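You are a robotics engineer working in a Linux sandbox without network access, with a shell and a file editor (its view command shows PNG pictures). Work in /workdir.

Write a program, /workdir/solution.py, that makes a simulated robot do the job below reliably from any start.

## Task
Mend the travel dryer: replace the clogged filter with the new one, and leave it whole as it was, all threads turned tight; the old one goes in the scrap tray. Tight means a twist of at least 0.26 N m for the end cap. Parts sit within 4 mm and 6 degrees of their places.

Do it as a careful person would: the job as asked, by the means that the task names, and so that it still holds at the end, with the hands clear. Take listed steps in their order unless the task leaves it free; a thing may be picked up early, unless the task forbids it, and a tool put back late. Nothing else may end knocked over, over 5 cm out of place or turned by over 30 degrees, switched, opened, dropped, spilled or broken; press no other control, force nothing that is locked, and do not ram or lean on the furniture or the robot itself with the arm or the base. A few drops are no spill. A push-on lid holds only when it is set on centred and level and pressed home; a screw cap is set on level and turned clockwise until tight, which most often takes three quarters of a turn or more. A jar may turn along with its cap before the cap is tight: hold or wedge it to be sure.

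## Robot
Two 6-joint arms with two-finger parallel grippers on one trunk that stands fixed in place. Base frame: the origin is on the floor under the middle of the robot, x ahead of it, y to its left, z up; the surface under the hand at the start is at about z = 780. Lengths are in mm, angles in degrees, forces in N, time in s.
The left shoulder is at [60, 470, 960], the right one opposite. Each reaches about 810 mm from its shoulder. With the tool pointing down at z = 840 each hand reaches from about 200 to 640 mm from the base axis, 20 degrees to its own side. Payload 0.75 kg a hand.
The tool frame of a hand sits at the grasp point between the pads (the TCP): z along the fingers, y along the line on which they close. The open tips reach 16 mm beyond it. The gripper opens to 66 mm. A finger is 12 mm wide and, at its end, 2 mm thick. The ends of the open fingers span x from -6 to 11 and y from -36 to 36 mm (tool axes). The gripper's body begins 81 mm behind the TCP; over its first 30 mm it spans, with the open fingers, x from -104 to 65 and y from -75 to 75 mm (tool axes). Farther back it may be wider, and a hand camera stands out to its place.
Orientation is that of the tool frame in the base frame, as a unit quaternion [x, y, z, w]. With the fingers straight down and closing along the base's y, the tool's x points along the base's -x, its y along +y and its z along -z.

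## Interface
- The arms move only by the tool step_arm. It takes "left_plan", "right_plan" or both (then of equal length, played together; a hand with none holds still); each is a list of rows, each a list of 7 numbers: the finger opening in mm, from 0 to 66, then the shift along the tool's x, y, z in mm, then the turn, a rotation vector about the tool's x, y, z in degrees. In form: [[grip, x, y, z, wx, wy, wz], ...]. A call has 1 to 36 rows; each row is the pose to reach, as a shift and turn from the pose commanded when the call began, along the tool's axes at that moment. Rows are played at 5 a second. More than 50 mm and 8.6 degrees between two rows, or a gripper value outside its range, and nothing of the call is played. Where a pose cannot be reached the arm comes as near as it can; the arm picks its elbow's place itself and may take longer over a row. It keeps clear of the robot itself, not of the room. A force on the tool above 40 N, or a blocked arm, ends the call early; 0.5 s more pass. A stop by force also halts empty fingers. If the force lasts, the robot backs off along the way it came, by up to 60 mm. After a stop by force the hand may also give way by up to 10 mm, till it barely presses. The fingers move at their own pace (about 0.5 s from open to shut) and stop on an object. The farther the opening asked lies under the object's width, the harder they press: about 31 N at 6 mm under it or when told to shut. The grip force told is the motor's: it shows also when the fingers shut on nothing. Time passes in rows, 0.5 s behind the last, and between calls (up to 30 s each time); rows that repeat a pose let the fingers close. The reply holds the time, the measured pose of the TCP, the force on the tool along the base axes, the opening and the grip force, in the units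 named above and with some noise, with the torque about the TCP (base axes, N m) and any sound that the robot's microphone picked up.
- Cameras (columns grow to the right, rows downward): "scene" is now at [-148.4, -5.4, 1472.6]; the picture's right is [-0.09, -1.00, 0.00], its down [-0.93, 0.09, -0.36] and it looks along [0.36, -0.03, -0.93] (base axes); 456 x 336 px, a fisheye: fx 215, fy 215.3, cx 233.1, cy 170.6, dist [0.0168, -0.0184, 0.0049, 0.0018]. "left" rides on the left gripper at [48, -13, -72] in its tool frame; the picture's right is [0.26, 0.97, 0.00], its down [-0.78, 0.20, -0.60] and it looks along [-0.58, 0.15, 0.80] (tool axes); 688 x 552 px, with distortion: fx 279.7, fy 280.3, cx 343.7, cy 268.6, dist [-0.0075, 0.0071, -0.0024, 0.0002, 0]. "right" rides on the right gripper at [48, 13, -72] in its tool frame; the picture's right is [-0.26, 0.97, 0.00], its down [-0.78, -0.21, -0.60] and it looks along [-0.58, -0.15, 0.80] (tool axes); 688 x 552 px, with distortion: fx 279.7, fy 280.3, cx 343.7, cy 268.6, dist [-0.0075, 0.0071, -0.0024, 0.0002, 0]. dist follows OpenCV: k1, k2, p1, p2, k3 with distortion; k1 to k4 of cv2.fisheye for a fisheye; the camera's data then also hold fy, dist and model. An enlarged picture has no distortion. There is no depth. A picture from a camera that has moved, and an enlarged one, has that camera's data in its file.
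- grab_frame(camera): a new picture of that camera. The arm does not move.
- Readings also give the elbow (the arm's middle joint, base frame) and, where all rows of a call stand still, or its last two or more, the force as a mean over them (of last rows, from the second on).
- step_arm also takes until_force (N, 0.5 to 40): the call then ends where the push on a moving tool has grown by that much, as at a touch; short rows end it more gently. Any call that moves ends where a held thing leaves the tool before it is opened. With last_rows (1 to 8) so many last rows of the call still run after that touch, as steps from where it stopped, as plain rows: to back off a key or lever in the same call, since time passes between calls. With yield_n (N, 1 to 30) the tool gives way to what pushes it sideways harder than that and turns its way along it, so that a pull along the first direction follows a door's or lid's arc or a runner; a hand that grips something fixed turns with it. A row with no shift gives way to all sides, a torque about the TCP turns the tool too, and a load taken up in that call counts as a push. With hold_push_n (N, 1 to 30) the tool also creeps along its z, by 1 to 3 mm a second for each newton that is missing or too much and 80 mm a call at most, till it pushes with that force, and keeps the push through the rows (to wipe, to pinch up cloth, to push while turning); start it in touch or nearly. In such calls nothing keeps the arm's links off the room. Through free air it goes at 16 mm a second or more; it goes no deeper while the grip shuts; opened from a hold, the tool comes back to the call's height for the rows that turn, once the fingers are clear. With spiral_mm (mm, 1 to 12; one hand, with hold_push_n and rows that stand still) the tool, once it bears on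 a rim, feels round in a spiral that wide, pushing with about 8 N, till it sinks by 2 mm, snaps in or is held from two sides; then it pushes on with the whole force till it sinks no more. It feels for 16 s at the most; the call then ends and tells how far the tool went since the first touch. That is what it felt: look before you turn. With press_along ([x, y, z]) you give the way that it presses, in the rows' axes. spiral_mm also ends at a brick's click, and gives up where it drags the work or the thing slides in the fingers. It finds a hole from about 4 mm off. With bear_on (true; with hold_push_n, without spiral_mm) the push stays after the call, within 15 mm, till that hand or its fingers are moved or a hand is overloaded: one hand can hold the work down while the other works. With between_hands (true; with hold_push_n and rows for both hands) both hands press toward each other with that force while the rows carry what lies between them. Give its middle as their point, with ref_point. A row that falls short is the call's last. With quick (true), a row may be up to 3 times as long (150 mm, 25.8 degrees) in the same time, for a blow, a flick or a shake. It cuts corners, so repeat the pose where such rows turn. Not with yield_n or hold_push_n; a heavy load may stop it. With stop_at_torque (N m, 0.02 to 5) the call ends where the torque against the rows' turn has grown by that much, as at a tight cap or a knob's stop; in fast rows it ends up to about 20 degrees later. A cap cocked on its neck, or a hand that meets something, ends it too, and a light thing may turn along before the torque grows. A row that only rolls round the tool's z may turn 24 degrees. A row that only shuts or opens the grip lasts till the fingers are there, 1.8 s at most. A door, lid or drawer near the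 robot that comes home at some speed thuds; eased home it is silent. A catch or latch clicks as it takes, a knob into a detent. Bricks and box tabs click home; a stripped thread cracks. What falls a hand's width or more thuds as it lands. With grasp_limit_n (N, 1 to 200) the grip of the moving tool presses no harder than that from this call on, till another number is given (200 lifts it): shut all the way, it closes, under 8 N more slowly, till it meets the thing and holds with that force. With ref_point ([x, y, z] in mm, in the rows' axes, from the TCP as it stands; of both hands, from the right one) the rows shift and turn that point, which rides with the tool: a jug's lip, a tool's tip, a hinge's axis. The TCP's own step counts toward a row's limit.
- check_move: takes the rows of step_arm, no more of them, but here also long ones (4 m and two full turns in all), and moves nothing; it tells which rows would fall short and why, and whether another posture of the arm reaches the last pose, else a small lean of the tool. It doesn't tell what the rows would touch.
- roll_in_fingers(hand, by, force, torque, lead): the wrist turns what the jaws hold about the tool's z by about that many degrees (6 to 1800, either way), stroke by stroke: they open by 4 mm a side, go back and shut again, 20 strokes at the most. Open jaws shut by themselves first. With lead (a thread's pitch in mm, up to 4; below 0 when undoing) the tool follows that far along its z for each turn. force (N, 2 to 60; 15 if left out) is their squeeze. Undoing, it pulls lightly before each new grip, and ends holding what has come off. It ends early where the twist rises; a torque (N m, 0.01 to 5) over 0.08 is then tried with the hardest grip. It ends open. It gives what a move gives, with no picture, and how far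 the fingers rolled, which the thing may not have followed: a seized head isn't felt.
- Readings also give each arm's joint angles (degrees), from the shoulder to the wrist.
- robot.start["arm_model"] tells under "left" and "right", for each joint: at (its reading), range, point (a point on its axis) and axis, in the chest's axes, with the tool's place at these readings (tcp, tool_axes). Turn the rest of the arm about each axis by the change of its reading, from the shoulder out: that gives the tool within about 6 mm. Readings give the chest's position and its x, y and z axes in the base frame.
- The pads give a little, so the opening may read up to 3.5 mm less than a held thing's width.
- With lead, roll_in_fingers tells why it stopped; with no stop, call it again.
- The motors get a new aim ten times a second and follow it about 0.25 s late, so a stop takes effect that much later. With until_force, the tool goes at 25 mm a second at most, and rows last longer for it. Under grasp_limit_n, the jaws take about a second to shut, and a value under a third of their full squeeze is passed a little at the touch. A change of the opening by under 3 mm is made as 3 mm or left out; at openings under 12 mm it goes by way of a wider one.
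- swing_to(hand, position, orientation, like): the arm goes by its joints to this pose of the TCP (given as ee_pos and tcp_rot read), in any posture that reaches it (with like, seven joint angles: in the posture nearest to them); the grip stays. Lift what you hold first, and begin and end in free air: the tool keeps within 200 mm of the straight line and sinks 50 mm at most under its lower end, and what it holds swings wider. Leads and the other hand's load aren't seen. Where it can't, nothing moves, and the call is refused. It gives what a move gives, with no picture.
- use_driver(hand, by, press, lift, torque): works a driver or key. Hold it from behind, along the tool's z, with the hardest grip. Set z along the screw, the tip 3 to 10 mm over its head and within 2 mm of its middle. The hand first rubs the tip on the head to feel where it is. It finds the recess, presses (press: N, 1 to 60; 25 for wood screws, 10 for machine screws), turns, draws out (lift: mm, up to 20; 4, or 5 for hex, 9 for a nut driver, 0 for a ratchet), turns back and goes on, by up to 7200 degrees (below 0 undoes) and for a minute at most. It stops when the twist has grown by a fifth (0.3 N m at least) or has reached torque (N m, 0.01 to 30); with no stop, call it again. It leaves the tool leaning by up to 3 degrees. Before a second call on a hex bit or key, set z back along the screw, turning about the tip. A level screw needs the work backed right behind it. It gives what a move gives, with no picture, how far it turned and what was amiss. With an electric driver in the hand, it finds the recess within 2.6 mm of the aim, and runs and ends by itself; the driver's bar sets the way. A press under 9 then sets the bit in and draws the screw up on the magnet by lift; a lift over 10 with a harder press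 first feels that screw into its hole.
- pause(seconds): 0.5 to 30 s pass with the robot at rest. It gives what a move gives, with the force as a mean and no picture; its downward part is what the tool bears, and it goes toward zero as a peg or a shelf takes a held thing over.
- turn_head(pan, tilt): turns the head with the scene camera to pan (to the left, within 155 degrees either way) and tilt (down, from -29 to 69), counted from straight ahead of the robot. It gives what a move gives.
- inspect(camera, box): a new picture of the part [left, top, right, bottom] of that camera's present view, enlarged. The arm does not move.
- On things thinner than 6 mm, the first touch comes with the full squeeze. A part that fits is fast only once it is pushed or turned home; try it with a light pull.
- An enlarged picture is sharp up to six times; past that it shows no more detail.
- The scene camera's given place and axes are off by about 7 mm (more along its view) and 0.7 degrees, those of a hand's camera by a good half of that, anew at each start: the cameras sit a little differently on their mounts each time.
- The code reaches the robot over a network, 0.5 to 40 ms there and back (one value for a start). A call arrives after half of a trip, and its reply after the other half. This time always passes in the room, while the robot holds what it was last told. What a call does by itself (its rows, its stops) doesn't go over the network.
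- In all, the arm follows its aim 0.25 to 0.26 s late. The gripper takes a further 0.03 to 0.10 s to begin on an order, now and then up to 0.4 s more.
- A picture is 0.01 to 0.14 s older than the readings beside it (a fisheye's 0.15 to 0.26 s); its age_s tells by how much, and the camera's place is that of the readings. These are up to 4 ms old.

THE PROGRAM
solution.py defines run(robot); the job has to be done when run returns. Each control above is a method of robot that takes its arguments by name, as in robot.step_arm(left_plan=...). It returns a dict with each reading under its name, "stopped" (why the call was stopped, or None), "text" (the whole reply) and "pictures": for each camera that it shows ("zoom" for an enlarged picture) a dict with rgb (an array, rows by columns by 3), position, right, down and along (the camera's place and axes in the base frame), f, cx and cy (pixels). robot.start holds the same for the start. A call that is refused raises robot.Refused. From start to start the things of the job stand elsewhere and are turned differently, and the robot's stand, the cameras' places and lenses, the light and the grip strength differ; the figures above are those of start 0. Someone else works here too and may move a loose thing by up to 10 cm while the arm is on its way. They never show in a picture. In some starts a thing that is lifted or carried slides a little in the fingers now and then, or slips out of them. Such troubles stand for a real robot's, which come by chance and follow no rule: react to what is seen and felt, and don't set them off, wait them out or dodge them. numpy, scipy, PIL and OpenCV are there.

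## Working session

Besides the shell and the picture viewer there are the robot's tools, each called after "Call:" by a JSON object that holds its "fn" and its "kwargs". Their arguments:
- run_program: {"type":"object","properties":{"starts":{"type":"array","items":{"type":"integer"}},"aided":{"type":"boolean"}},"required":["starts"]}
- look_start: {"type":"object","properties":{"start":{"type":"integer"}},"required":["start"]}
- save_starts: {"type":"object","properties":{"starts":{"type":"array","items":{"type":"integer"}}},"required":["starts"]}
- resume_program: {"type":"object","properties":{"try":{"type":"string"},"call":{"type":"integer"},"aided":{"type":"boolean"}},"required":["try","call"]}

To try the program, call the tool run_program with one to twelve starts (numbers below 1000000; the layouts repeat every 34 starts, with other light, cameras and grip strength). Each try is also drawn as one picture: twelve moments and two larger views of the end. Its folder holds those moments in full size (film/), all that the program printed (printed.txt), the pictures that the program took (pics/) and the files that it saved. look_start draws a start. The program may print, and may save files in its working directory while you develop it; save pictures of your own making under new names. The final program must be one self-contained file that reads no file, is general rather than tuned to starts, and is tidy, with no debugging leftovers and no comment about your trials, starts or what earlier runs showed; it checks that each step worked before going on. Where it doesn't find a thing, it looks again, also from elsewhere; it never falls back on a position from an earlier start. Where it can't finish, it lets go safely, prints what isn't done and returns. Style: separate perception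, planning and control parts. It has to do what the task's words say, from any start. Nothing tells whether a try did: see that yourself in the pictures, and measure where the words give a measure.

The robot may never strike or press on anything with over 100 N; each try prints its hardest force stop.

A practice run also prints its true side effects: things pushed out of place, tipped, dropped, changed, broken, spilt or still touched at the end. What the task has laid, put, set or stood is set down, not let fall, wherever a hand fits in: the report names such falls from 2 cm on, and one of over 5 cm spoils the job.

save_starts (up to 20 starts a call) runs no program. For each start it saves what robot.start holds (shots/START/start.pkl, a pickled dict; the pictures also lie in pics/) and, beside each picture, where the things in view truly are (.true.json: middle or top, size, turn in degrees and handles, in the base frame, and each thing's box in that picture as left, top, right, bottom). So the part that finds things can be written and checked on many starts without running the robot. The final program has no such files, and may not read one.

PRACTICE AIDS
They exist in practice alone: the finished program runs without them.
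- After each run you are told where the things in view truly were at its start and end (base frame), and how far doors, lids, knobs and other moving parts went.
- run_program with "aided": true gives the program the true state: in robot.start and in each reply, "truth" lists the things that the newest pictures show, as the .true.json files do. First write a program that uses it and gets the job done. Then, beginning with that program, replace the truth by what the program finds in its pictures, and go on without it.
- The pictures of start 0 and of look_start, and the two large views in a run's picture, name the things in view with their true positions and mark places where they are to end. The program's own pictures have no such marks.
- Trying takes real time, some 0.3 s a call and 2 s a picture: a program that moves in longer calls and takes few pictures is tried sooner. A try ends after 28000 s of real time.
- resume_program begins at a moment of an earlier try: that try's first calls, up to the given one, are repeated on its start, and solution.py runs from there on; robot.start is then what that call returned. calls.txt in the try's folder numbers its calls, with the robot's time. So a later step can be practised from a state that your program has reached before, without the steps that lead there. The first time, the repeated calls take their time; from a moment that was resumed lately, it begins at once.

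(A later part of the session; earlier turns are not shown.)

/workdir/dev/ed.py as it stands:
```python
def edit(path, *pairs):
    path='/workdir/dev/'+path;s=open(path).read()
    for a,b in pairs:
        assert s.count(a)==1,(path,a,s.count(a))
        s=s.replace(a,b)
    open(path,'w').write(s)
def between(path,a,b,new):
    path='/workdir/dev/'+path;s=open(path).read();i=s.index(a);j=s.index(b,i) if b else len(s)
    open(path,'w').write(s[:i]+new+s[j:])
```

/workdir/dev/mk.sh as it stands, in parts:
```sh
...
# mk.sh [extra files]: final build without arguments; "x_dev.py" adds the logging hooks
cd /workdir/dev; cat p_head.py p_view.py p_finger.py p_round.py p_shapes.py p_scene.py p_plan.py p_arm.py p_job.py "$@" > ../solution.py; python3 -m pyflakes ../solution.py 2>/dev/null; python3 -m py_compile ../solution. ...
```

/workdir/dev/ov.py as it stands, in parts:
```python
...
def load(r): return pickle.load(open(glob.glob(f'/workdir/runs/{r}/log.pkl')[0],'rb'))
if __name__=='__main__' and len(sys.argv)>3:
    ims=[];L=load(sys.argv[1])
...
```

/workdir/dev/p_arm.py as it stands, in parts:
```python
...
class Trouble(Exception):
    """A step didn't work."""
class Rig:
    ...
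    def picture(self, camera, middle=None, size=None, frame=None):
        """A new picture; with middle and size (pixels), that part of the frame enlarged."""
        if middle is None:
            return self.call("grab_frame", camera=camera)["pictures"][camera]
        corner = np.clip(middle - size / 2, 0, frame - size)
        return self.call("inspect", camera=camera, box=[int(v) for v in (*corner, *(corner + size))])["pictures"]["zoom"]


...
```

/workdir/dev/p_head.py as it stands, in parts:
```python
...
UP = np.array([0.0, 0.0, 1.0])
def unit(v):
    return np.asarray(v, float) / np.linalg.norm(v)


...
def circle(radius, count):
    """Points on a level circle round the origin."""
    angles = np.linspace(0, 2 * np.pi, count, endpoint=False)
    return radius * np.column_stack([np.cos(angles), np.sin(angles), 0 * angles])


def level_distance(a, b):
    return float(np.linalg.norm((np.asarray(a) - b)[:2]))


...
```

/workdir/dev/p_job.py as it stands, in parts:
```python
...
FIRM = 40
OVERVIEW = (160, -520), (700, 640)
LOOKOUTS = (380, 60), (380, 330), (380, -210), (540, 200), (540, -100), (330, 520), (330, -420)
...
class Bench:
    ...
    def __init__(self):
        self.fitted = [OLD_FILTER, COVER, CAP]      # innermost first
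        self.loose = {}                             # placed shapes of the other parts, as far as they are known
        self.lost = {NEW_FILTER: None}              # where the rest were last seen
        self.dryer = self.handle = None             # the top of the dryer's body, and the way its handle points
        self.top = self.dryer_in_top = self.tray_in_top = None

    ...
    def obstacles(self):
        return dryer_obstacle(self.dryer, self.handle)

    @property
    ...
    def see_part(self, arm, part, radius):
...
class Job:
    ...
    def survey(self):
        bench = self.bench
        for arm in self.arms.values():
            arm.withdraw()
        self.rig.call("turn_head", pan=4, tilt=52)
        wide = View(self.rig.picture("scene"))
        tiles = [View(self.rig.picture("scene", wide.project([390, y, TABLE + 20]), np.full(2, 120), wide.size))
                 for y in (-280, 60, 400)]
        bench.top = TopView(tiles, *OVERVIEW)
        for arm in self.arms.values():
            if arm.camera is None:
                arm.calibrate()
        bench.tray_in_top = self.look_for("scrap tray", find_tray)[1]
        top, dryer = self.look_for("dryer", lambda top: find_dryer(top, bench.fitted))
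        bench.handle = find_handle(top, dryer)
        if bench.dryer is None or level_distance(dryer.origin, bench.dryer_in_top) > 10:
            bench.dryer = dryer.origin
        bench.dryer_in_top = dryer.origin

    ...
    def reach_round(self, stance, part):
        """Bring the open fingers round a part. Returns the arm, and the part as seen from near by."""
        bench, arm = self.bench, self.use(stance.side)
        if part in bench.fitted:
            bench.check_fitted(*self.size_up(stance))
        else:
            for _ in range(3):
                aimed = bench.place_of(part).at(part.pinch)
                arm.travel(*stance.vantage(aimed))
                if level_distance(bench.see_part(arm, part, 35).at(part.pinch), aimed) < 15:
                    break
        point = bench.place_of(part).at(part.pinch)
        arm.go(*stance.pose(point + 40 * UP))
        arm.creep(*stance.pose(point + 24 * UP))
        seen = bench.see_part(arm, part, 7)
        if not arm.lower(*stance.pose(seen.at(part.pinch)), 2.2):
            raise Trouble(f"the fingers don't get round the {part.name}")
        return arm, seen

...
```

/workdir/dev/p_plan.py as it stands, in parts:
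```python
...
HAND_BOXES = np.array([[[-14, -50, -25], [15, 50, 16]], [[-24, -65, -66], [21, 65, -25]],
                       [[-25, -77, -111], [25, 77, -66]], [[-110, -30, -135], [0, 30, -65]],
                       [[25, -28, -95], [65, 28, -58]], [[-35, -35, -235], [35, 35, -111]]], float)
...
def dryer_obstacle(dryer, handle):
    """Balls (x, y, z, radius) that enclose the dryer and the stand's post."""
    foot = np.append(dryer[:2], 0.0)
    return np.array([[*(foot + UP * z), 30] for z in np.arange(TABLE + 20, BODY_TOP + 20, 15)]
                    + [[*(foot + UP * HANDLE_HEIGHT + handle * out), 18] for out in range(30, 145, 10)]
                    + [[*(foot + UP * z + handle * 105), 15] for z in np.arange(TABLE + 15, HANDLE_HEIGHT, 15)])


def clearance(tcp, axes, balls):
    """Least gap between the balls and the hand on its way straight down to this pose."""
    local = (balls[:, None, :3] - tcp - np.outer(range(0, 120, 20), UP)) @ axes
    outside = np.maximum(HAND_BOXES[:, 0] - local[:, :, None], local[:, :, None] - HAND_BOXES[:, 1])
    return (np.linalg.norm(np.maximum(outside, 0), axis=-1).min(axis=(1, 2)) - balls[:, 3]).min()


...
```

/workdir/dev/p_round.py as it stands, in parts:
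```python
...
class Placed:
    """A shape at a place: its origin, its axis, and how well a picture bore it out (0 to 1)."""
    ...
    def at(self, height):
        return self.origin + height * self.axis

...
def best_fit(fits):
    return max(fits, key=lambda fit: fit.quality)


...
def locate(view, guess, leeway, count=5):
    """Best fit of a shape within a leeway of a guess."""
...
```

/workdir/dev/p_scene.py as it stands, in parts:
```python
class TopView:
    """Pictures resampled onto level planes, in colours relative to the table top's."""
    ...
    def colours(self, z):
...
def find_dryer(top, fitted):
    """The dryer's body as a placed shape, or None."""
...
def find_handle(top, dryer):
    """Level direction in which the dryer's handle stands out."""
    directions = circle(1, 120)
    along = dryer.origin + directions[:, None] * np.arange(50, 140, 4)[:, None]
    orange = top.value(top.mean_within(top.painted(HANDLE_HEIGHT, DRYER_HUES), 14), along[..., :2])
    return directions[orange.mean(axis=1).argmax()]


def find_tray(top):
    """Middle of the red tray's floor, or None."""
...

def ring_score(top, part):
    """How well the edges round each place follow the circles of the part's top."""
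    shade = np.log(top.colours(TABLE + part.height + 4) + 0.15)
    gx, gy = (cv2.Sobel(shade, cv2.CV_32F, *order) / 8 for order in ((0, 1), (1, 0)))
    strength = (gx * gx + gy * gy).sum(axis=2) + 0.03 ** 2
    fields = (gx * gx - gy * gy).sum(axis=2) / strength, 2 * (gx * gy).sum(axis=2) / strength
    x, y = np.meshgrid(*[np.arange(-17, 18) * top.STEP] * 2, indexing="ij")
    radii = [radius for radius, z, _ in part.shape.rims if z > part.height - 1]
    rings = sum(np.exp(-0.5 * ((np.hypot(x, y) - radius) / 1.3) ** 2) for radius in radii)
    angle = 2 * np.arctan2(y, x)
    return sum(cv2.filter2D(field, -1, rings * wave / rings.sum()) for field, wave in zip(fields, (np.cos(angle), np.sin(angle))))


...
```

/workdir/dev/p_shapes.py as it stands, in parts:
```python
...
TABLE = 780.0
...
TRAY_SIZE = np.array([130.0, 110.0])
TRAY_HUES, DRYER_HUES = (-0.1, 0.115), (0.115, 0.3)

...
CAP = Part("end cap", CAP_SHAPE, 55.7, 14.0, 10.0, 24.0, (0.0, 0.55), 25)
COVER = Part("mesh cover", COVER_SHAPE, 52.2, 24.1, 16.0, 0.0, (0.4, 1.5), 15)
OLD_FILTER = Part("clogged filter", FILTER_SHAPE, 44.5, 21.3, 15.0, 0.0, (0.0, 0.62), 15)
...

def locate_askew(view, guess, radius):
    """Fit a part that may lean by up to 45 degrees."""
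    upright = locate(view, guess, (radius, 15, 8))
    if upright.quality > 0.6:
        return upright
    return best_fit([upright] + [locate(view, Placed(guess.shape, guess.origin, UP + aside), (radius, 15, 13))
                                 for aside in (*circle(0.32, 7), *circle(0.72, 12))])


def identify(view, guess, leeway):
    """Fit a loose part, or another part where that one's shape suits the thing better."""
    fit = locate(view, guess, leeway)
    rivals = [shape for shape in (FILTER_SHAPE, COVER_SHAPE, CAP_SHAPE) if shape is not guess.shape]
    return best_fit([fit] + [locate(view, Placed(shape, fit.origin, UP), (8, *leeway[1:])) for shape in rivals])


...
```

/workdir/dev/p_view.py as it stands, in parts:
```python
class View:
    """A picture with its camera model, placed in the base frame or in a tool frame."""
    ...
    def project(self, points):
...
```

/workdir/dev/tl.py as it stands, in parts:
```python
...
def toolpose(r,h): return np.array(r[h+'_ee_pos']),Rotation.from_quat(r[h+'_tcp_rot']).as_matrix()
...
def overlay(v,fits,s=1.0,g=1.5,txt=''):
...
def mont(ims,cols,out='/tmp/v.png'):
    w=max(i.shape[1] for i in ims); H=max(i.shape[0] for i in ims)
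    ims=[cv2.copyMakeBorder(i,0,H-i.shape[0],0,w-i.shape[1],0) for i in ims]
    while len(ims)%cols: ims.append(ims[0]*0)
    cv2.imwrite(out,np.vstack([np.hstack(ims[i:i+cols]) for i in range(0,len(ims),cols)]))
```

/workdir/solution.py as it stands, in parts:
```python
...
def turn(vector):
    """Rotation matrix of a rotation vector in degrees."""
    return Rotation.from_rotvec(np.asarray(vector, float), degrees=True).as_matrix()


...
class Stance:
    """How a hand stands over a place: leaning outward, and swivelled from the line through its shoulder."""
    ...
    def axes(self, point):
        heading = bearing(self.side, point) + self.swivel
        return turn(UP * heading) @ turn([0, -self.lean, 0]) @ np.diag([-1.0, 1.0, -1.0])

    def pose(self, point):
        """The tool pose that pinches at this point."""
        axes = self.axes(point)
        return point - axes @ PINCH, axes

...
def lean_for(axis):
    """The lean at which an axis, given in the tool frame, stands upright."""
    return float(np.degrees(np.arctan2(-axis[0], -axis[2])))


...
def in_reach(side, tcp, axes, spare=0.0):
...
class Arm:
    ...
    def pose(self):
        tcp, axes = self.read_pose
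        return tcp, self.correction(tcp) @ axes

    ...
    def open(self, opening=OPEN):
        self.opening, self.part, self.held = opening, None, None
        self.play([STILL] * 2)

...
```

Call:
{"fn": "run_program", "kwargs": {"starts": [17,4], "aided": true}}

```text
start 17: the program ran to its end; ended at 923 s after 643 calls; force stops 0; side effects: none; picture: runs/037_start17/film.png
truly, at the start (base frame, mm): dryer stand middle [315.0, 21.0, 838.0], turned -96.0 degrees; cordless travel dryer middle [313.0, 0.0, 872.0], turned -96.0 degrees; new filter middle [337.0, 229.0, 799.0], turned -62.0 degrees; mesh cover middle [319.0, 61.0, 932.0], turned -96.0 degrees; end cap middle [319.0, 61.0, 952.0], turned -96.0 degrees; scrap tray top [311.0, -206.0, 784.0], turned -82.0 degrees; filter board middle [337.0, 229.0, 784.0], turned -62.0 degrees; scrap tray middle [311.0, -206.0, 793.0], turned -82.0 degrees; dryer leaflet middle [640.0, 12.0, 913.0], turned -85.0 degrees; hairbrush middle [574.0, 340.0, 796.0], turned 1.0 degrees
truly, at the end (base frame, mm): dryer stand middle [315.0, 21.0, 838.0], turned -96.0 degrees; cordless travel dryer middle [312.0, 0.0, 872.0], turned -97.0 degrees; new filter middle [319.0, 60.0, 931.0], turned -74.0 degrees; mesh cover middle [318.0, 60.0, 932.0], turned -51.0 degrees; end cap middle [319.0, 60.0, 952.0], turned -96.0 degrees; clogged filter middle [301.0, -215.0, 795.0], turned -130.0 degrees; scrap tray top [311.0, -206.0, 784.0], turned -82.0 degrees; filter board middle [337.0, 229.0, 784.0], turned -62.0 degrees; scrap tray middle [311.0, -206.0, 793.0], turned -82.0 degrees; tail comb middle [245.0, -570.0, 759.0], turned -82.0 degrees; hairbrush middle [563.0, 486.0, 796.0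], turned 9.0 degrees; hairbrush middle [574.0, 340.0, 796.0], turned 1.0 degrees; hair clump middle [635.0, 498.0, 816.0]; hair clump middle [646.0, 342.0, 814.0]
Trouble: injected loss.
Trouble: injected loss.
Trouble: injected slip.
Trouble: injected slip.
Trouble: injected slip.
Trouble: injected slip.
Trouble: the end cap isn't where it was.
The dryer is mended.

start 4: the program ran to its end; ended at 516 s after 375 calls; force stops 0; side effects: none; picture: runs/037_start4/film.png
truly, at the start (base frame, mm): dryer stand middle [379.0, -30.0, 838.0], turned -82.0 degrees; cordless travel dryer middle [382.0, -50.0, 872.0], turned -82.0 degrees; new filter middle [369.0, 134.0, 799.0], turned -86.0 degrees; mesh cover middle [374.0, 10.0, 932.0], turned -82.0 degrees; end cap middle [374.0, 10.0, 952.0], turned -82.0 degrees; scrap tray top [387.0, -311.0, 784.0], turned -93.0 degrees; filter board middle [369.0, 134.0, 784.0], turned -86.0 degrees; scrap tray middle [387.0, -311.0, 793.0], turned -93.0 degrees; dryer leaflet middle [674.0, -112.0, 913.0], turned -93.0 degrees
truly, at the end (base frame, mm): dryer stand middle [379.0, -30.0, 838.0], turned -82.0 degrees; cordless travel dryer middle [382.0, -50.0, 872.0], turned -82.0 degrees; new filter middle [374.0, 11.0, 931.0], turned -107.0 degrees; mesh cover middle [377.0, 16.0, 944.0], turned -76.0 degrees; end cap middle [321.0, 267.0, 788.0], turned -4.0 degrees; clogged filter middle [387.0, -313.0, 795.0], turned -112.0 degrees; scrap tray top [387.0, -311.0, 784.0], turned -93.0 degrees; scrap tray middle [387.0, -311.0, 793.0], turned -93.0 degrees; filter board middle [369.0, 134.0, 784.0], turned -86.0 degrees; tail comb middle [295.0, -670.0, 759.0], turned -82.0 degrees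; hairbrush middle [613.0, 386.0, 796.0], turned 9.0 degrees
truly, parts that move: sideboard top drawer slides from 0 (shut) to 400 (open) mm: 0 at the start, 0 to 0 on the way, 0 at the end; sideboard right door turns from 0 (shut) to 88 (open) degrees: 0 at the start, 0 to 0 on the way, 0 at the end
Trouble: injected loss.
Trouble: injected loss.
Trouble: injected slip.
Trouble: injected slip.
Trouble: injected slip.
Trouble: no hand can take the mesh cover off.
Trouble: no hand can take the mesh cover off.
Trouble: no hand can take the mesh cover off.
Trouble: no hand can take the mesh cover off.
Trouble: no hand can take the mesh cover off.
Trouble: no hand can take the mesh cover off.
Trouble: no hand can take the mesh cover off.
Not done: the mesh cover isn't fitted; the end cap isn't fitted; the end cap isn't tight.
```

```bash
cd /workdir && python3 - <<'EOF'
import json,glob,numpy as np
for s in range(0,34,2):
    T={}
    for f in glob.glob(f'shots/{s}/pics/*.true.json')+glob.glob(f'shots/{s}/*.true.json'):
        j=json.load(open(f)); j=j if isinstance(j,list) else j.get('things',j)
        for t in j:
            if 'centre' in t: T[t['name']]=t
    L=T.get('dryer leaflet')
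    print(s,L and (L['centre'],L['size'],L['yaw'],L.get('tilt')),'cap',T.get('end cap',{}).get('centre'),'tray',T.get('scrap tray',{}).get('centre'))
EOF
grep -E "search_dryer q" runs/037_start4/dev.txt; cd /tmp; python3 - <<'EOF'
import sys; sys.path.insert(0,'/workdir')
import solution as S, numpy as np
ax=S.turn([-24.4,11.5,0])@S.UP;p=np.array([374.3,9.7,933.5])+16*ax
for side in S.SHOULDERS:
  for lean in range(0,41,10):
    print(side,lean,[(sw,round(h[1],2),round(S.lean_for(h))) for sw in range(-120,121,10) for st in [S.Stance(side,lean,sw)] for h in [ax@st.axes(p)] if abs(h[1])<.3 and S.in_reach(side,*st.pose(p+40*S.UP),10)])
EOF
```

```text
0 ([605.0, -74.0, 913.0], [420.0, 193.0, 265.0], -77.0, 0) cap [341.0, -14.0, 952.0] tray [322.0, -291.0, 793.0]
2 None cap [316.0, 73.0, 952.0] tray [319.0, -218.0, 793.0]
4 ([674.0, -112.0, 913.0], [420.0, 193.0, 265.0], -93.0, 0) cap [374.0, 10.0, 952.0] tray [387.0, -311.0, 793.0]
6 None cap [438.0, 164.0, 952.0] tray [398.0, -93.0, 793.0]
8 ([634.0, 19.0, 913.0], [420.0, 193.0, 265.0], -95.0, 0) cap [435.0, 139.0, 952.0] tray None
10 None cap [410.0, 27.0, 952.0] tray [394.0, -233.0, 793.0]
12 None cap [425.0, 204.0, 952.0] tray None
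14 None cap [380.0, 42.0, 952.0] tray [372.0, -239.0, 793.0]
16 None cap [409.0, 71.0, 952.0] tray [344.0, -196.0, 793.0]
18 ([634.0, 17.0, 913.0], [420.0, 193.0, 265.0], -98.0, 0) cap [410.0, 111.0, 952.0] tray [307.0, -123.0, 793.0]
20 ([662.0, -86.0, 913.0], [420.0, 193.0, 265.0], -70.0, 0) cap [354.0, -17.0, 952.0] tray [322.0, -286.0, 793.0]
22 ([640.0, -98.0, 913.0], [420.0, 193.0, 265.0], -101.0, 0) cap [292.0, -47.0, 952.0] tray [329.0, -290.0, 793.0]
24 None cap [457.0, 79.0, 952.0] tray [410.0, -131.0, 793.0]
26 None cap [336.0, 4.0, 952.0] tray [321.0, -248.0, 793.0]
28 ([633.0, 26.0, 913.0], [420.0, 193.0, 265.0], -97.0, 0) cap [292.0, 116.0, 952.0] tray [313.0, -133.0, 793.0]
30 None cap [432.0, 102.0, 952.0] tray [420.0, -155.0, 793.0]
32 ([647.0, 38.0, 913.0], [420.0, 193.0, 265.0], -107.0, 0) cap [318.0, 141.0, 952.0] tray [340.0, -122.0, 793.0]
342   #73 search_dryer q0.75 [376.9   2.4 951. ] d [ 3.6 -7.  13.8] tilt [ 2.2 43.7] tool [-19.1   0.2  91. ] [39.3 47.9]
left 0 []
left 10 [(-60, np.float64(0.0), -17), (-50, np.float64(0.08), -17), (-40, np.float64(0.16), -16), (-30, np.float64(0.23), -14), (-20, np.float64(0.29), -11)]
left 20 [(-70, np.float64(-0.08), -7), (-60, np.float64(0.0), -7), (-50, np.float64(0.08), -7), (-40, np.float64(0.16), -6), (-30, np.float64(0.23), -4), (-20, np.float64(0.29), -1)]
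left 30 [(-80, np.float64(-0.15), 4), (-70, np.float64(-0.08), 3), (-60, np.float64(0.0), 3), (-50, np.float64(0.08), 3), (-40, np.float64(0.16), 4), (-30, np.float64(0.23), 6), (-20, np.float64(0.29), 9), (80, np.float64(0.29), 51)]
left 40 [(-80, np.float64(-0.15), 14), (-70, np.float64(-0.08), 13), (-60, np.float64(0.0), 13), (-50, np.float64(0.08), 13), (-40, np.float64(0.16), 14), (-30, np.float64(0.23), 16), (-20, np.float64(0.29), 19), (80, np.float64(0.29), 61)]
right 0 []
right 10 []
right 20 [(-30, np.float64(0.28), 42), (-20, np.float64(0.21), 44), (-10, np.float64(0.14), 46), (0, np.float64(0.06), 47), (10, np.float64(-0.02), 47), (20, np.float64(-0.1), 46), (30, np.float64(-0.17), 45), (40, np.float64(-0.24), 43)]
right 30 [(-30, np.float64(0.28), 52), (-20, np.float64(0.21), 54), (-10, np.float64(0.14), 56), (0, np.float64(0.06), 57), (10, np.float64(-0.02), 57), (20, np.float64(-0.1), 56), (30, np.float64(-0.17), 55), (40, np.float64(-0.24), 53)]
right 40 [(-30, np.float64(0.28), 62), (-20, np.float64(0.21), 64), (-10, np.float64(0.14), 66), (0, np.float64(0.06), 67), (10, np.float64(-0.02), 67), (20, np.float64(-0.1), 66), (30, np.float64(-0.17), 65), (40, np.float64(-0.24), 63)]
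```

```bash
cd /workdir && grep -h "!" runs/036_start*/dev.txt | grep -v -E "as much as was asked|torque" | cut -c5-150 | sort | uniq -c | sort -rn | head; cat > dev/t18.py <<'EOF'
"""least gap between the hand and the leaflet (plane from front-bottom to back-top) at all logged pictures"""
exec(open('/workdir/dev/ov.py').read().split("if __name__")[0]); exec(open('/workdir/dev/p_plan.py').read())
for d in sorted(sum((glob.glob(f'/workdir/runs/{a}') for a in sys.argv[1:]),[])):
    if not glob.glob(d+'/log.pkl'): continue
    L=pickle.load(open(d+'/log.pkl','rb'));T=L[-1]['truth'].get('dryer leaflet')
    if not T: continue
    c=np.array(T['centre']);R=turn(UP*T['yaw']);u,w=np.meshgrid(np.linspace(-210,210,43),np.linspace(-1,1,33))
    P=c+np.stack([u,w*96,w*132],-1).reshape(-1,3)@R.T
    best=(1e9,)
    for i,e in enumerate(L):
        if e['cam']=='scene': continue
        tcp,axes=toolpose(e['read'],e['cam'])
        if tcp[2]<870: tcp=np.array([*tcp[:2],800 if e['fits'] and e['fits'][0]['who']!='search_table' and tcp[2]<850 else tcp[2]])
        loc=(P-tcp)@axes;out=np.maximum(HAND_BOXES[:,0]-loc[:,None],loc[:,None]-HAND_BOXES[:,1]);g=np.linalg.norm(np.maximum(out,0),axis=-1).min()
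        best=min(best,(round(g),i,e['fits'][0]['who'] if e['fits'] else '',tuple(int(x) for x in tcp)))
    if best[0]<60: print(d.split('/')[-1],T['centre'],T['yaw'],best)
EOF
python3 dev/t18.py '02[678]_*' '03[02467]_*'
```

```text
      1     ! stopped in row 3 (left hand): the held thing left the tool; the commanded pose is now the measured one
026_start0 [605.0, -74.0, 913.0] -77.0 (49, 40, 'see_part', (480, -286, 800))
027_start11 [633.0, -95.0, 913.0] -73.0 (30, 20, 'see_held', (497, -186, 800))
028_start21 [643.0, -122.0, 913.0] -96.0 (36, 38, 'see_part', (446, -250, 800))
028_start22 [640.0, -98.0, 913.0] -101.0 (0, 14, 'see_held', (477, -341, 800))
030_start13 [619.0, -33.0, 913.0] -69.0 (11, 21, 'see_part', (441, 208, 800))
032_start25 [661.0, -70.0, 913.0] -99.0 (8, 24, 'see_held', (505, -89, 800))
032_start26 [671.0, -76.0, 913.0] -72.0 (33, 16, 'see_held', (498, -162, 800))
034_start25 [661.0, -70.0, 913.0] -99.0 (8, 21, 'see_held', (502, -107, 800))
036_start11 [765.0, -68.0, 913.0] -74.0 (0, 135, 'search_table', (647, 48, 872))
036_start17 [726.0, -18.0, 913.0] -104.0 (8, 146, 'search_table', (590, -176, 872))
037_start17 [640.0, 12.0, 913.0] -85.0 (58, 73, 'see_part', (450, -167, 800))
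```

```bash
cd /workdir && cat > dev/t19.py <<'EOF'
exec(open('/workdir/dev/ov.py').read().split("if __name__")[0])
def tops(pats):
    for d in sorted(sum((glob.glob(f'/workdir/runs/{a}') for a in pats),[])):
        if not glob.glob(d+'/log.pkl'): continue
        L=pickle.load(open(d+'/log.pkl','rb'));S=[e for e in L if e['cam']=='scene'][:4]
        yield d.split('/')[-1],S,L
if __name__=='__main__' and 'show' in sys.argv:
    ims=[]
    for n,S,L in tops(sys.argv[2:]):
        T=S[-1]['truth']['dryer leaflet'];top=TopView([View(e['pic']) for e in S[1:]],(160,-520),(800,640))
        im=(np.clip(top.colours(780)*200,0,255)).astype(np.uint8)[...,::-1].copy()
        c=np.array(T['centre']);R=turn(UP*T['yaw'])
        P=(c+np.array([[-210,-96,0],[210,-96,0],[210,96,0],[-210,96,0]])@R.T)[:,:2]
        cv2.polylines(im,[((P-top.xy[0,0])/2)[:,::-1].astype(np.int32)],True,(0,255,0),1)
        im=im[::-1,::-1].copy();cv2.putText(im,n,(3,14),0,.45,(0,255,255),1);ims.append(im)
    mont(ims,2)
EOF
python3 dev/t19.py show 026_start0 028_start22 030_start13 032_start25 027_start11 027_start8
```

```text
Traceback (most recent call last):
  File "/workdir/dev/t19.py", line 10, in <module>
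    T=S[-1]['truth']['dryer leaflet'];top=TopView([View(e['pic']) for e in S[1:]],(160,-520),(800,640))
      ~~~~~~~~~~~~~~^^^^^^^^^^^^^^^^^
KeyError: 'dryer leaflet'
```

View /tmp/v.png

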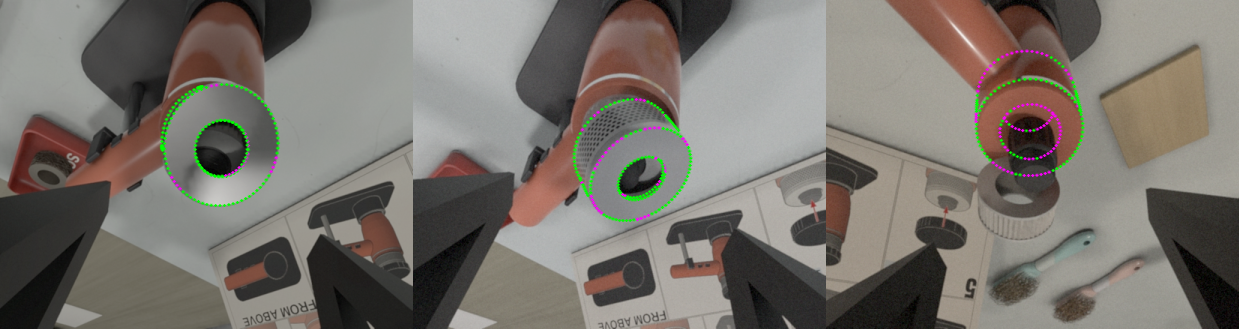

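```bash
cd /workdir && sed -i "s/T=S\[-1\]\['truth'\]\['dryer leaflet'\];/T=leaf(L) or dict(centre=[0,0,0],yaw=0);/; s/^def tops(pats):/def leaf(L): return next((e['truth']['dryer leaflet'] for e in L if 'dryer leaflet' in e['truth']),None)\ndef tops(pats):/" dev/t19.py && python3 dev/t19.py show 026_start0 028_start22 030_start13 032_start25 027_start11 027_start8
```

```text
(no output)
```

View /tmp/v.png

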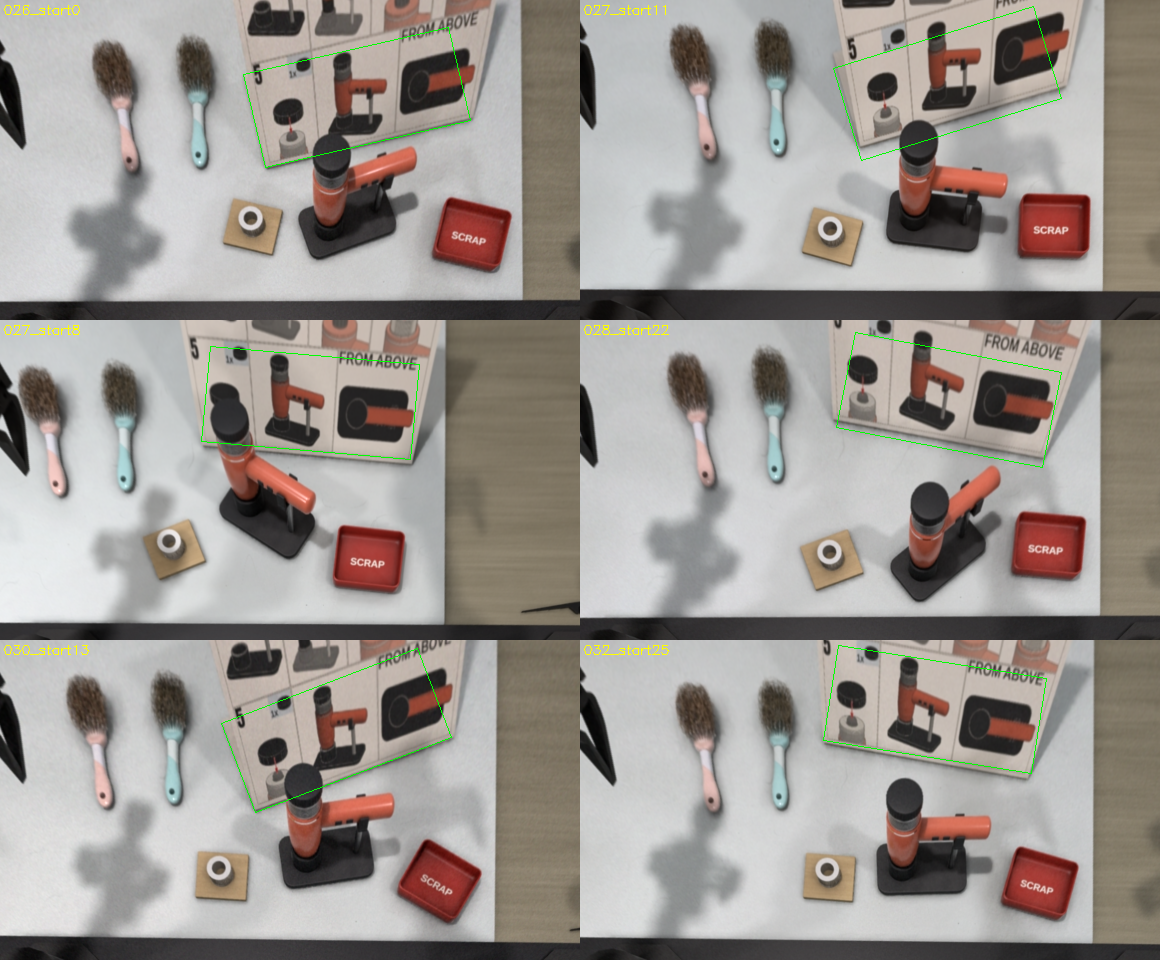

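```bash
cd /workdir && cat > /tmp/e.py <<'EOF'
exec(open('/workdir/dev/ed.py').read())
edit('p_scene.py',('''def ring_score(''','''def find_leaflet(top):
    """The two ends of the foot of the leaflet that stands behind the work, left one first; None if none is near."""
    colours = top.colours(TABLE)
    grey = colours.mean(axis=2) + 0.01
    warmth = (colours[..., 0] - colours[..., 2]) / grey
    paper = ((grey > 0.45) & (warmth > 0.06) & (warmth < 0.3)).astype(np.float32)
    offsets = np.stack(np.meshgrid(*[np.arange(-250, 251, top.STEP)] * 2, [0.0], indexing="ij"), -1)[:, :, 0]
    best = (0.25, None)
    for angle in range(-36, 37, 2):
        behind, along, _ = np.moveaxis(offsets @ turn(UP * angle), -1, 0)
        sheet = (behind > 0) & (behind < 30) & (np.abs(along) < LEAFLET_WIDTH / 2)
        beside = ~sheet & (np.abs(behind) < 30) & (np.abs(along) < LEAFLET_WIDTH / 2 + 30)
        score = cv2.filter2D(paper, -1, (1.0 * sheet - beside) / sheet.sum(), borderType=cv2.BORDER_CONSTANT)
        if score.max() > best[0]:
            middle = np.append(top.xy.reshape(-1, 2)[score.argmax()], TABLE)
            best = score.max(), middle + np.outer([1, -1], turn(UP * angle)[:, 1] * LEAFLET_WIDTH / 2)
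    return best[1]


def ring_score('''))
edit('p_shapes.py',('''TRAY_HUES, DRYER''','''LEAFLET_WIDTH, LEAFLET_HEIGHT, LEAFLET_DEPTH = 420.0, 265.0, 130.0
TRAY_HUES, DRYER'''))
EOF
python3 /tmp/e.py; cat > dev/t20.py <<'EOF'
exec(open('/workdir/dev/t19.py').read().split("if __name__")[0].replace('.split("if __name__")[0])','.split("if __name"+"__")[0])')) if 0 else None
exec(open('/workdir/dev/ov.py').read().split("if __name__")[0])
import inspect as I
def leaf(L): return next((e['truth']['dryer leaflet'] for e in L if 'dryer leaflet' in e['truth']),None)
ims=[];seen=set()
for d in sorted(sum((glob.glob(f'/workdir/runs/{a}') for a in sys.argv[1:]),[])):
    if not glob.glob(d+'/log.pkl'): continue
    L=pickle.load(open(d+'/log.pkl','rb'));S=[e for e in L if e['cam']=='scene'][:4];T=leaf(L);n=d.split('_start')[1]
    if n in seen: continue
    seen.add(n)
    top=TopView([View(e['pic']) for e in S[1:]],(160,-520),(700,640));t=time.time();f=find_leaflet(top);t=time.time()-t
    dr=find_dryer(top,[OLD_FILTER,COVER,CAP]);sh=np.append(np.array(S[-1]['truth']['end cap']['centre'][:2])-dr.origin[:2],0)
    if T and f is not None:
        R=turn(UP*T['yaw']);P=np.array(T['centre'])+np.array([[-210,-96,0],[210,-96,0]])@R.T
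        print(n,'foot',P[:,0].round(),'err',((f+sh-P)@R)[:,:2].round().ravel(),'%.1fs'%t)
        if len(ims)<2:
            v=View(S[0]['pic']);im=overlay(v,[],1.4)
            for dep,col in((130,(0,255,0)),(193,(255,0,255))):
                Q=P*[1,1,0]+[0,0,780];Q=np.vstack([Q,Q[::-1]+R[:,1]*dep+UP*265])-sh
                cv2.polylines(im,[(v.project(Q)*1.4).astype(np.int32)],True,col,1)
            ims.append(im)
    else: print(n,T and T['centre'],f if f is None else f[:,:2].round().ravel())
mont(ims,2)
EOF
python3 dev/t20.py '02[678]_*' '03[024]_*'
```

```text
0 foot [464. 559.] err [-1. -3. -1.  4.] 0.4s
5 foot [541. 570.] err [ 454. -367.  453. -396.] 0.4s
6 foot [645. 711.] err [ 362. -467.  354. -547.] 0.4s
7 foot [572. 615.] err [0. 3. 0. 3.] 0.4s
10 foot [633. 611.] err [-1.  6. -1. -2.] 0.4s
11 foot [480. 603.] err [-1.  6. -2. -1.] 0.4s
12 foot [593. 716.] err [ 265. -436.  247. -558.] 0.4s
13 foot [454. 605.] err [ 4.  4.  4. -4.] 0.4s
14 foot [585. 556.] err [4. 7. 4. 7.] 0.4s
15 foot [621. 533.] err [-3. -1. -3. -1.] 0.4s
8 foot [557. 520.] err [ 2. -5.  2.  3.] 0.4s
9 foot [697. 740.] err [ 374. -446.  371. -490.] 0.4s
16 foot [595. 566.] err [2. 3. 2. 3.] 0.4s
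17 foot [526. 563.] err [7. 8. 7. 0.] 0.4s
18 foot [568. 510.] err [ 4. -4.  4. 11.] 0.4s
19 foot [624. 529.] err [-2. -2. -2.  5.] 0.4s
20 foot [500. 644.] err [6. 3. 6. 3.] 0.4s
21 foot [569. 526.] err [-4. 10. -4. -4.] 0.4s
22 foot [586. 506.] err [ 1.  4.  1. 11.] 0.3s
23 foot [578. 476.] err [-4. -0. -4. -0.] 0.3s
24 foot [735. 619.] err [ 584. -337.  568. -221.] 0.3s
1 foot [580. 638.] err [-1.  5. -1.  5.] 0.3s
3 foot [605. 605.] err [2. 5. 2. 5.] 0.4s
25 foot [599. 533.] err [-4.  2. -4. -5.] 0.4s
26 foot [515. 645.] err [1. 4. 1. 4.] 0.4s
27 foot [503. 647.] err [ 302. -431.  276. -575.] 0.3s
28 foot [563. 512.] err [-1.  7. -1.  0.] 0.3s
29 foot [553. 502.] err [-2. 10. -3.  3.] 0.3s
30 foot [600. 637.] err [ 422. -394.  420. -430.] 0.4s
31 foot [633. 553.] err [ 1. -0.  1. -7.] 0.3s
32 foot [617. 494.] err [-5. -1. -5.  6.] 0.4s
33 foot [620. 540.] err [-6.  8. -6.  1.] 0.4s
```

View /tmp/v.png

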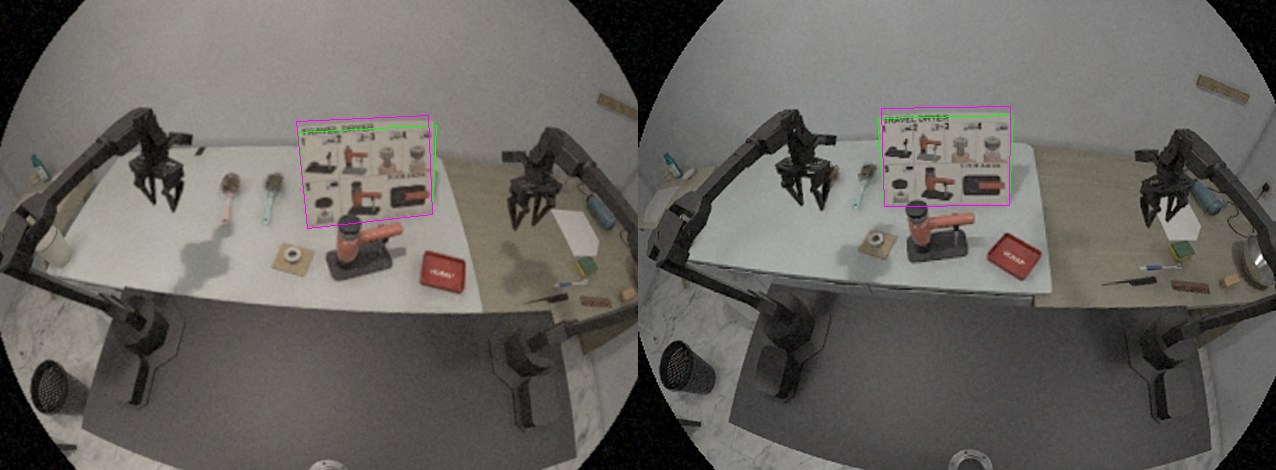

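```bash
cd /workdir && cat > /tmp/e.py <<'EOF'
exec(open('/workdir/dev/ed.py').read())
edit('p_scene.py',('''def find_leaflet(top):
    """The two ends of the foot of the leaflet that stands behind the work, left one first; None if none is near."""
''','''def find_leaflet(top, dryer):
    """The two ends of the foot of the leaflet that stands behind the dryer, left one first; None if none is near."""
'''),
('''        score = cv2.filter2D(paper, -1, (1.0 * sheet - beside) / sheet.sum(), borderType=cv2.BORDER_CONSTANT)
''','''        score = cv2.filter2D(paper, -1, (1.0 * sheet - beside) / sheet.sum(), borderType=cv2.BORDER_REPLICATE)
        score *= top.xy[..., 0] > dryer[0] + 40
'''))
edit('p_shapes.py',('420.0, 265.0, 130.0','420.0, 265.0, 160.0'))
edit('p_plan.py',('''def clearance(tcp, axes, balls):
    """Least gap between the balls and the hand on its way straight down to this pose."""
''','''def leaflet_obstacle(foot):
    """Balls that cover the leaflet's face, which leans back from its foot."""
    if foot is None:
        return np.zeros((0, 4))
    slope = unit(np.cross(foot[0] - foot[1], UP)) * LEAFLET_DEPTH + UP * LEAFLET_HEIGHT
    return np.array([[*(base + slope * share), 6] for base in np.linspace(*foot, 22) for share in np.linspace(0, 1, 16)])


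def clearance(tcp, axes, balls):
    """Least gap between the balls and the hand on its way straight down to this pose."""
    balls = balls[np.linalg.norm(balls[:, :2] - tcp[:2], axis=1) < 220]
'''),
('''.min(axis=(1, 2)) - balls[:, 3]).min()''','''.min(axis=(1, 2)) - balls[:, 3]).min(initial=100.0)'''))
edit('p_job.py',
('OVERVIEW = (160, -520), (700, 640)','OVERVIEW = (160, -520), (760, 640)'),
('self.top = self.dryer_in_top = self.tray_in_top = None','self.top = self.dryer_in_top = self.tray_in_top = self.leaflet_in_top = None'),
('''        return dryer_obstacle(self.dryer, self.handle)
''','''        leaflet = leaflet_obstacle(self.leaflet_in_top) + np.append(self.shift, 0)
        return np.vstack([dryer_obstacle(self.dryer, self.handle), leaflet])
'''),
('''        bench.handle = find_handle(top, dryer)
''','''        bench.handle = find_handle(top, dryer)
        bench.leaflet_in_top = find_leaflet(bench.top, dryer.origin)
'''),
('''                if level_distance(bench.see_part(arm, part, 35).at(part.pinch), aimed) < 15:
                    break
''','''                seen = bench.see_part(arm, part, 35).at(part.pinch)
                if part not in bench.askew and clearance(*stance.pose(seen), bench.obstacles) < 5:
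                    raise Trouble(f"the hand has no room round the {part.name}")
                if level_distance(seen, aimed) < 15:
                    break
'''))
between('p_shapes.py','def locate_askew','def identify','''def locate_askew(view, guess, radius):
    """Fit a part that may lean by up to 45 degrees, with the least lean that suits the picture."""
    fits = []
    for leans in ([0 * UP], circle(0.32, 7), circle(0.72, 12)):
        fits += [locate(view, Placed(guess.shape, guess.origin, UP + aside), (radius, 15, 12)) for aside in leans]
        if best_fit(fits).quality > 0.6:
            break
    return best_fit(fits)


''')
EOF
python3 /tmp/e.py; sed -i "s/(700,640));t=time.time();f=find_leaflet(top);t=time.time()-t/(760,640));dr=find_dryer(top,[OLD_FILTER,COVER,CAP]);t=time.time();f=find_leaflet(top,dr.origin);t=time.time()-t;TT=S[-1]['truth'];nf=find_parts(top,NEW_FILTER);print('tray %.0f new %.0f n%d dq%.2f'%(level_distance(find_tray(top),TT['scrap tray']['centre']),level_distance(nf[0].origin,TT['new filter']['centre']),len(nf),dr.quality),end='  ')/" dev/t20.py; python3 dev/t20.py '02[678]_*' '03[024]_*' '025_*' | cut -c1-100
```

```text
tray 7 new 2 n5 dq0.68  0 foot [464. 559.] err [-1. -3. -1.  4.] 0.4s
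tray 19 new 19 n3 dq0.68  2 foot [631. 522.] err [ 4.  6.  4. 13.] 0.4s
tray 11 new 4 n4 dq0.71  4 foot [589. 567.] err [ 8.  4.  8. 12.] 0.4s
tray 14 new 20 n4 dq0.70  5 foot [541. 570.] err [-1.  5. -1.  5.] 0.4s
tray 16 new 35 n4 dq0.65  6 foot [645. 711.] err [ 4. 10.  4.  3.] 0.3s
tray 5 new 5 n5 dq0.70  7 foot [572. 615.] err [0. 3. 0. 3.] 0.3s
tray 1 new 13 n4 dq0.70  10 foot [633. 611.] err [-1.  6. -1. -2.] 0.3s
tray 15 new 19 n6 dq0.69  11 foot [480. 603.] err [-1.  6. -2. -1.] 0.3sTraceback (most recent call last):
  File "/workdir/dev/t20.py", line 11, in <module>
    top=TopView([View(e['pic']) for e in S[1:]],(160,-520),(760,640));dr=find_dryer(top,[OLD_FILTER,COVER,CAP]);t=time.time();f=find_leaflet(top,dr.origin);t=time.time()-t;TT=S[-1]['truth'];nf=find_parts(top,NEW_FILTER);print('tray %.0f new %.0f n%d dq%.2f'%(level_distance(find_tray(top),TT['scrap tray']['centre']),level_distance(nf[0].origin,TT['new filter']['centre']),len(nf),dr.quality),end='  ')
                                                                                                                                                                                                                                                                                                 ~~^^^^^^^^^^^^^^
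KeyError: 'scrap tray'
```

```bash
cd /workdir && python3 - <<'EOF'
s=open('dev/t20.py').read()
s=s.replace("TT=S[-1]['truth'];","TT={k:v for e in L[::-1] for k,v in e['truth'].items()};sh=np.append(np.array(TT['end cap']['centre'][:2])-dr.origin[:2],0);").replace("level_distance(find_tray(top),","level_distance(find_tray(top)+sh,").replace("level_distance(nf[0].origin,","level_distance(nf[0].origin+sh,").replace("dr=find_dryer(top,[OLD_FILTER,COVER,CAP]);sh=np.append(np.array(S[-1]['truth']['end cap']['centre'][:2])-dr.origin[:2],0)","pass")
open('dev/t20.py','w').write(s)
EOF
python3 dev/t20.py '02[678]_*' '03[024]_*' '025_*' | cut -c1-100
```

```text
tray 4 new 3 n5 dq0.68  0 foot [464. 559.] err [-1. -3. -1.  4.] 0.4s
tray 5 new 3 n3 dq0.68  2 foot [631. 522.] err [ 4.  6.  4. 13.] 0.4s
tray 5 new 2 n4 dq0.71  4 foot [589. 567.] err [ 8.  4.  8. 12.] 0.4s
tray 5 new 5 n4 dq0.70  5 foot [541. 570.] err [-1.  5. -1.  5.] 0.4s
tray 10 new 10 n4 dq0.65  6 foot [645. 711.] err [ 4. 10.  4.  3.] 0.4s
tray 5 new 6 n5 dq0.70  7 foot [572. 615.] err [0. 3. 0. 3.] 0.4s
tray 7 new 7 n4 dq0.70  10 foot [633. 611.] err [-1.  6. -1. -2.] 0.4s
tray 7 new 3 n6 dq0.69  11 foot [480. 603.] err [-1.  6. -2. -1.] 0.4s
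tray 5 new 5 n4 dq0.67  12 foot [593. 716.] err [ 3.  4.  2. 11.] 0.4s
tray 7 new 5 n5 dq0.69  13 foot [454. 605.] err [ 4.  4.  4. -4.] 0.4s
tray 3 new 1 n6 dq0.70  14 foot [585. 556.] err [4. 7. 4. 7.] 0.3s
tray 2 new 3 n5 dq0.68  15 foot [621. 533.] err [-3. -1. -3. -1.] 0.3s
tray 2 new 3 n4 dq0.66  8 foot [557. 520.] err [ 2. -5.  2.  3.] 0.4s
tray 5 new 3 n6 dq0.68  9 foot [697. 740.] err [4. 5. 4. 5.] 0.4s
tray 1 new 2 n5 dq0.68  16 foot [595. 566.] err [0. 3. 0. 3.] 0.4s
tray 3 new 5 n7 dq0.69  17 foot [526. 563.] err [5. 8. 5. 0.] 0.4s
tray 5 new 1 n4 dq0.68  18 foot [568. 510.] err [ 6. -3.  6. 11.] 0.4s
tray 3 new 3 n4 dq0.66  19 foot [624. 529.] err [-2. -2. -2.  5.] 0.4s
tray 2 new 4 n5 dq0.69  20 foot [500. 644.] err [6. 3. 6. 3.] 0.3s
tray 9 new 8 n4 dq0.68  21 foot [569. 526.] err [-4. 10. -4. -4.] 0.3s
tray 2 new 4 n3 dq0.68  22 foot [586. 506.] err [ 1.  4.  1. 11.] 0.3s
tray 5 new 3 n4 dq0.67  23 foot [578. 476.] err [-4. -0. -4. -0.] 0.4s
tray 2 new 4 n5 dq0.67  24 foot [735. 619.] err [-2.  5. -2.  5.] 0.4s
tray 2 new 4 n6 dq0.70  1 foot [580. 638.] err [-1.  5. -1.  5.] 0.4s
tray 6 new 6 n5 dq0.64  3 foot [605. 605.] err [2. 5. 2. 5.] 0.4s
tray 9 new 6 n5 dq0.70  25 foot [599. 533.] err [-4.  2. -4. -5.] 0.4s
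tray 4 new 5 n4 dq0.67  26 foot [515. 645.] err [1. 4. 1. 4.] 0.3s
tray 3 new 2 n4 dq0.68  27 foot [503. 647.] err [36.  2. 36.  2.] 0.3s
tray 7 new 6 n5 dq0.68  28 foot [563. 512.] err [-3.  7. -3. -0.] 0.4s
tray 8 new 6 n5 dq0.67  29 foot [553. 502.] err [-2. 10. -3.  3.] 0.4s
tray 4 new 2 n6 dq0.71  30 foot [600. 637.] err [ 4. -2.  4.  6.] 0.4s
tray 6 new 5 n5 dq0.65  31 foot [633. 553.] err [ 1. -0.  1. -7.] 0.4s
tray 3 new 1 n4 dq0.71  32 foot [617. 494.] err [-5. -1. -5.  6.] 0.4s
tray 3 new 6 n4 dq0.70  33 foot [620. 540.] err [-4.  9. -4.  1.] 0.3s
```

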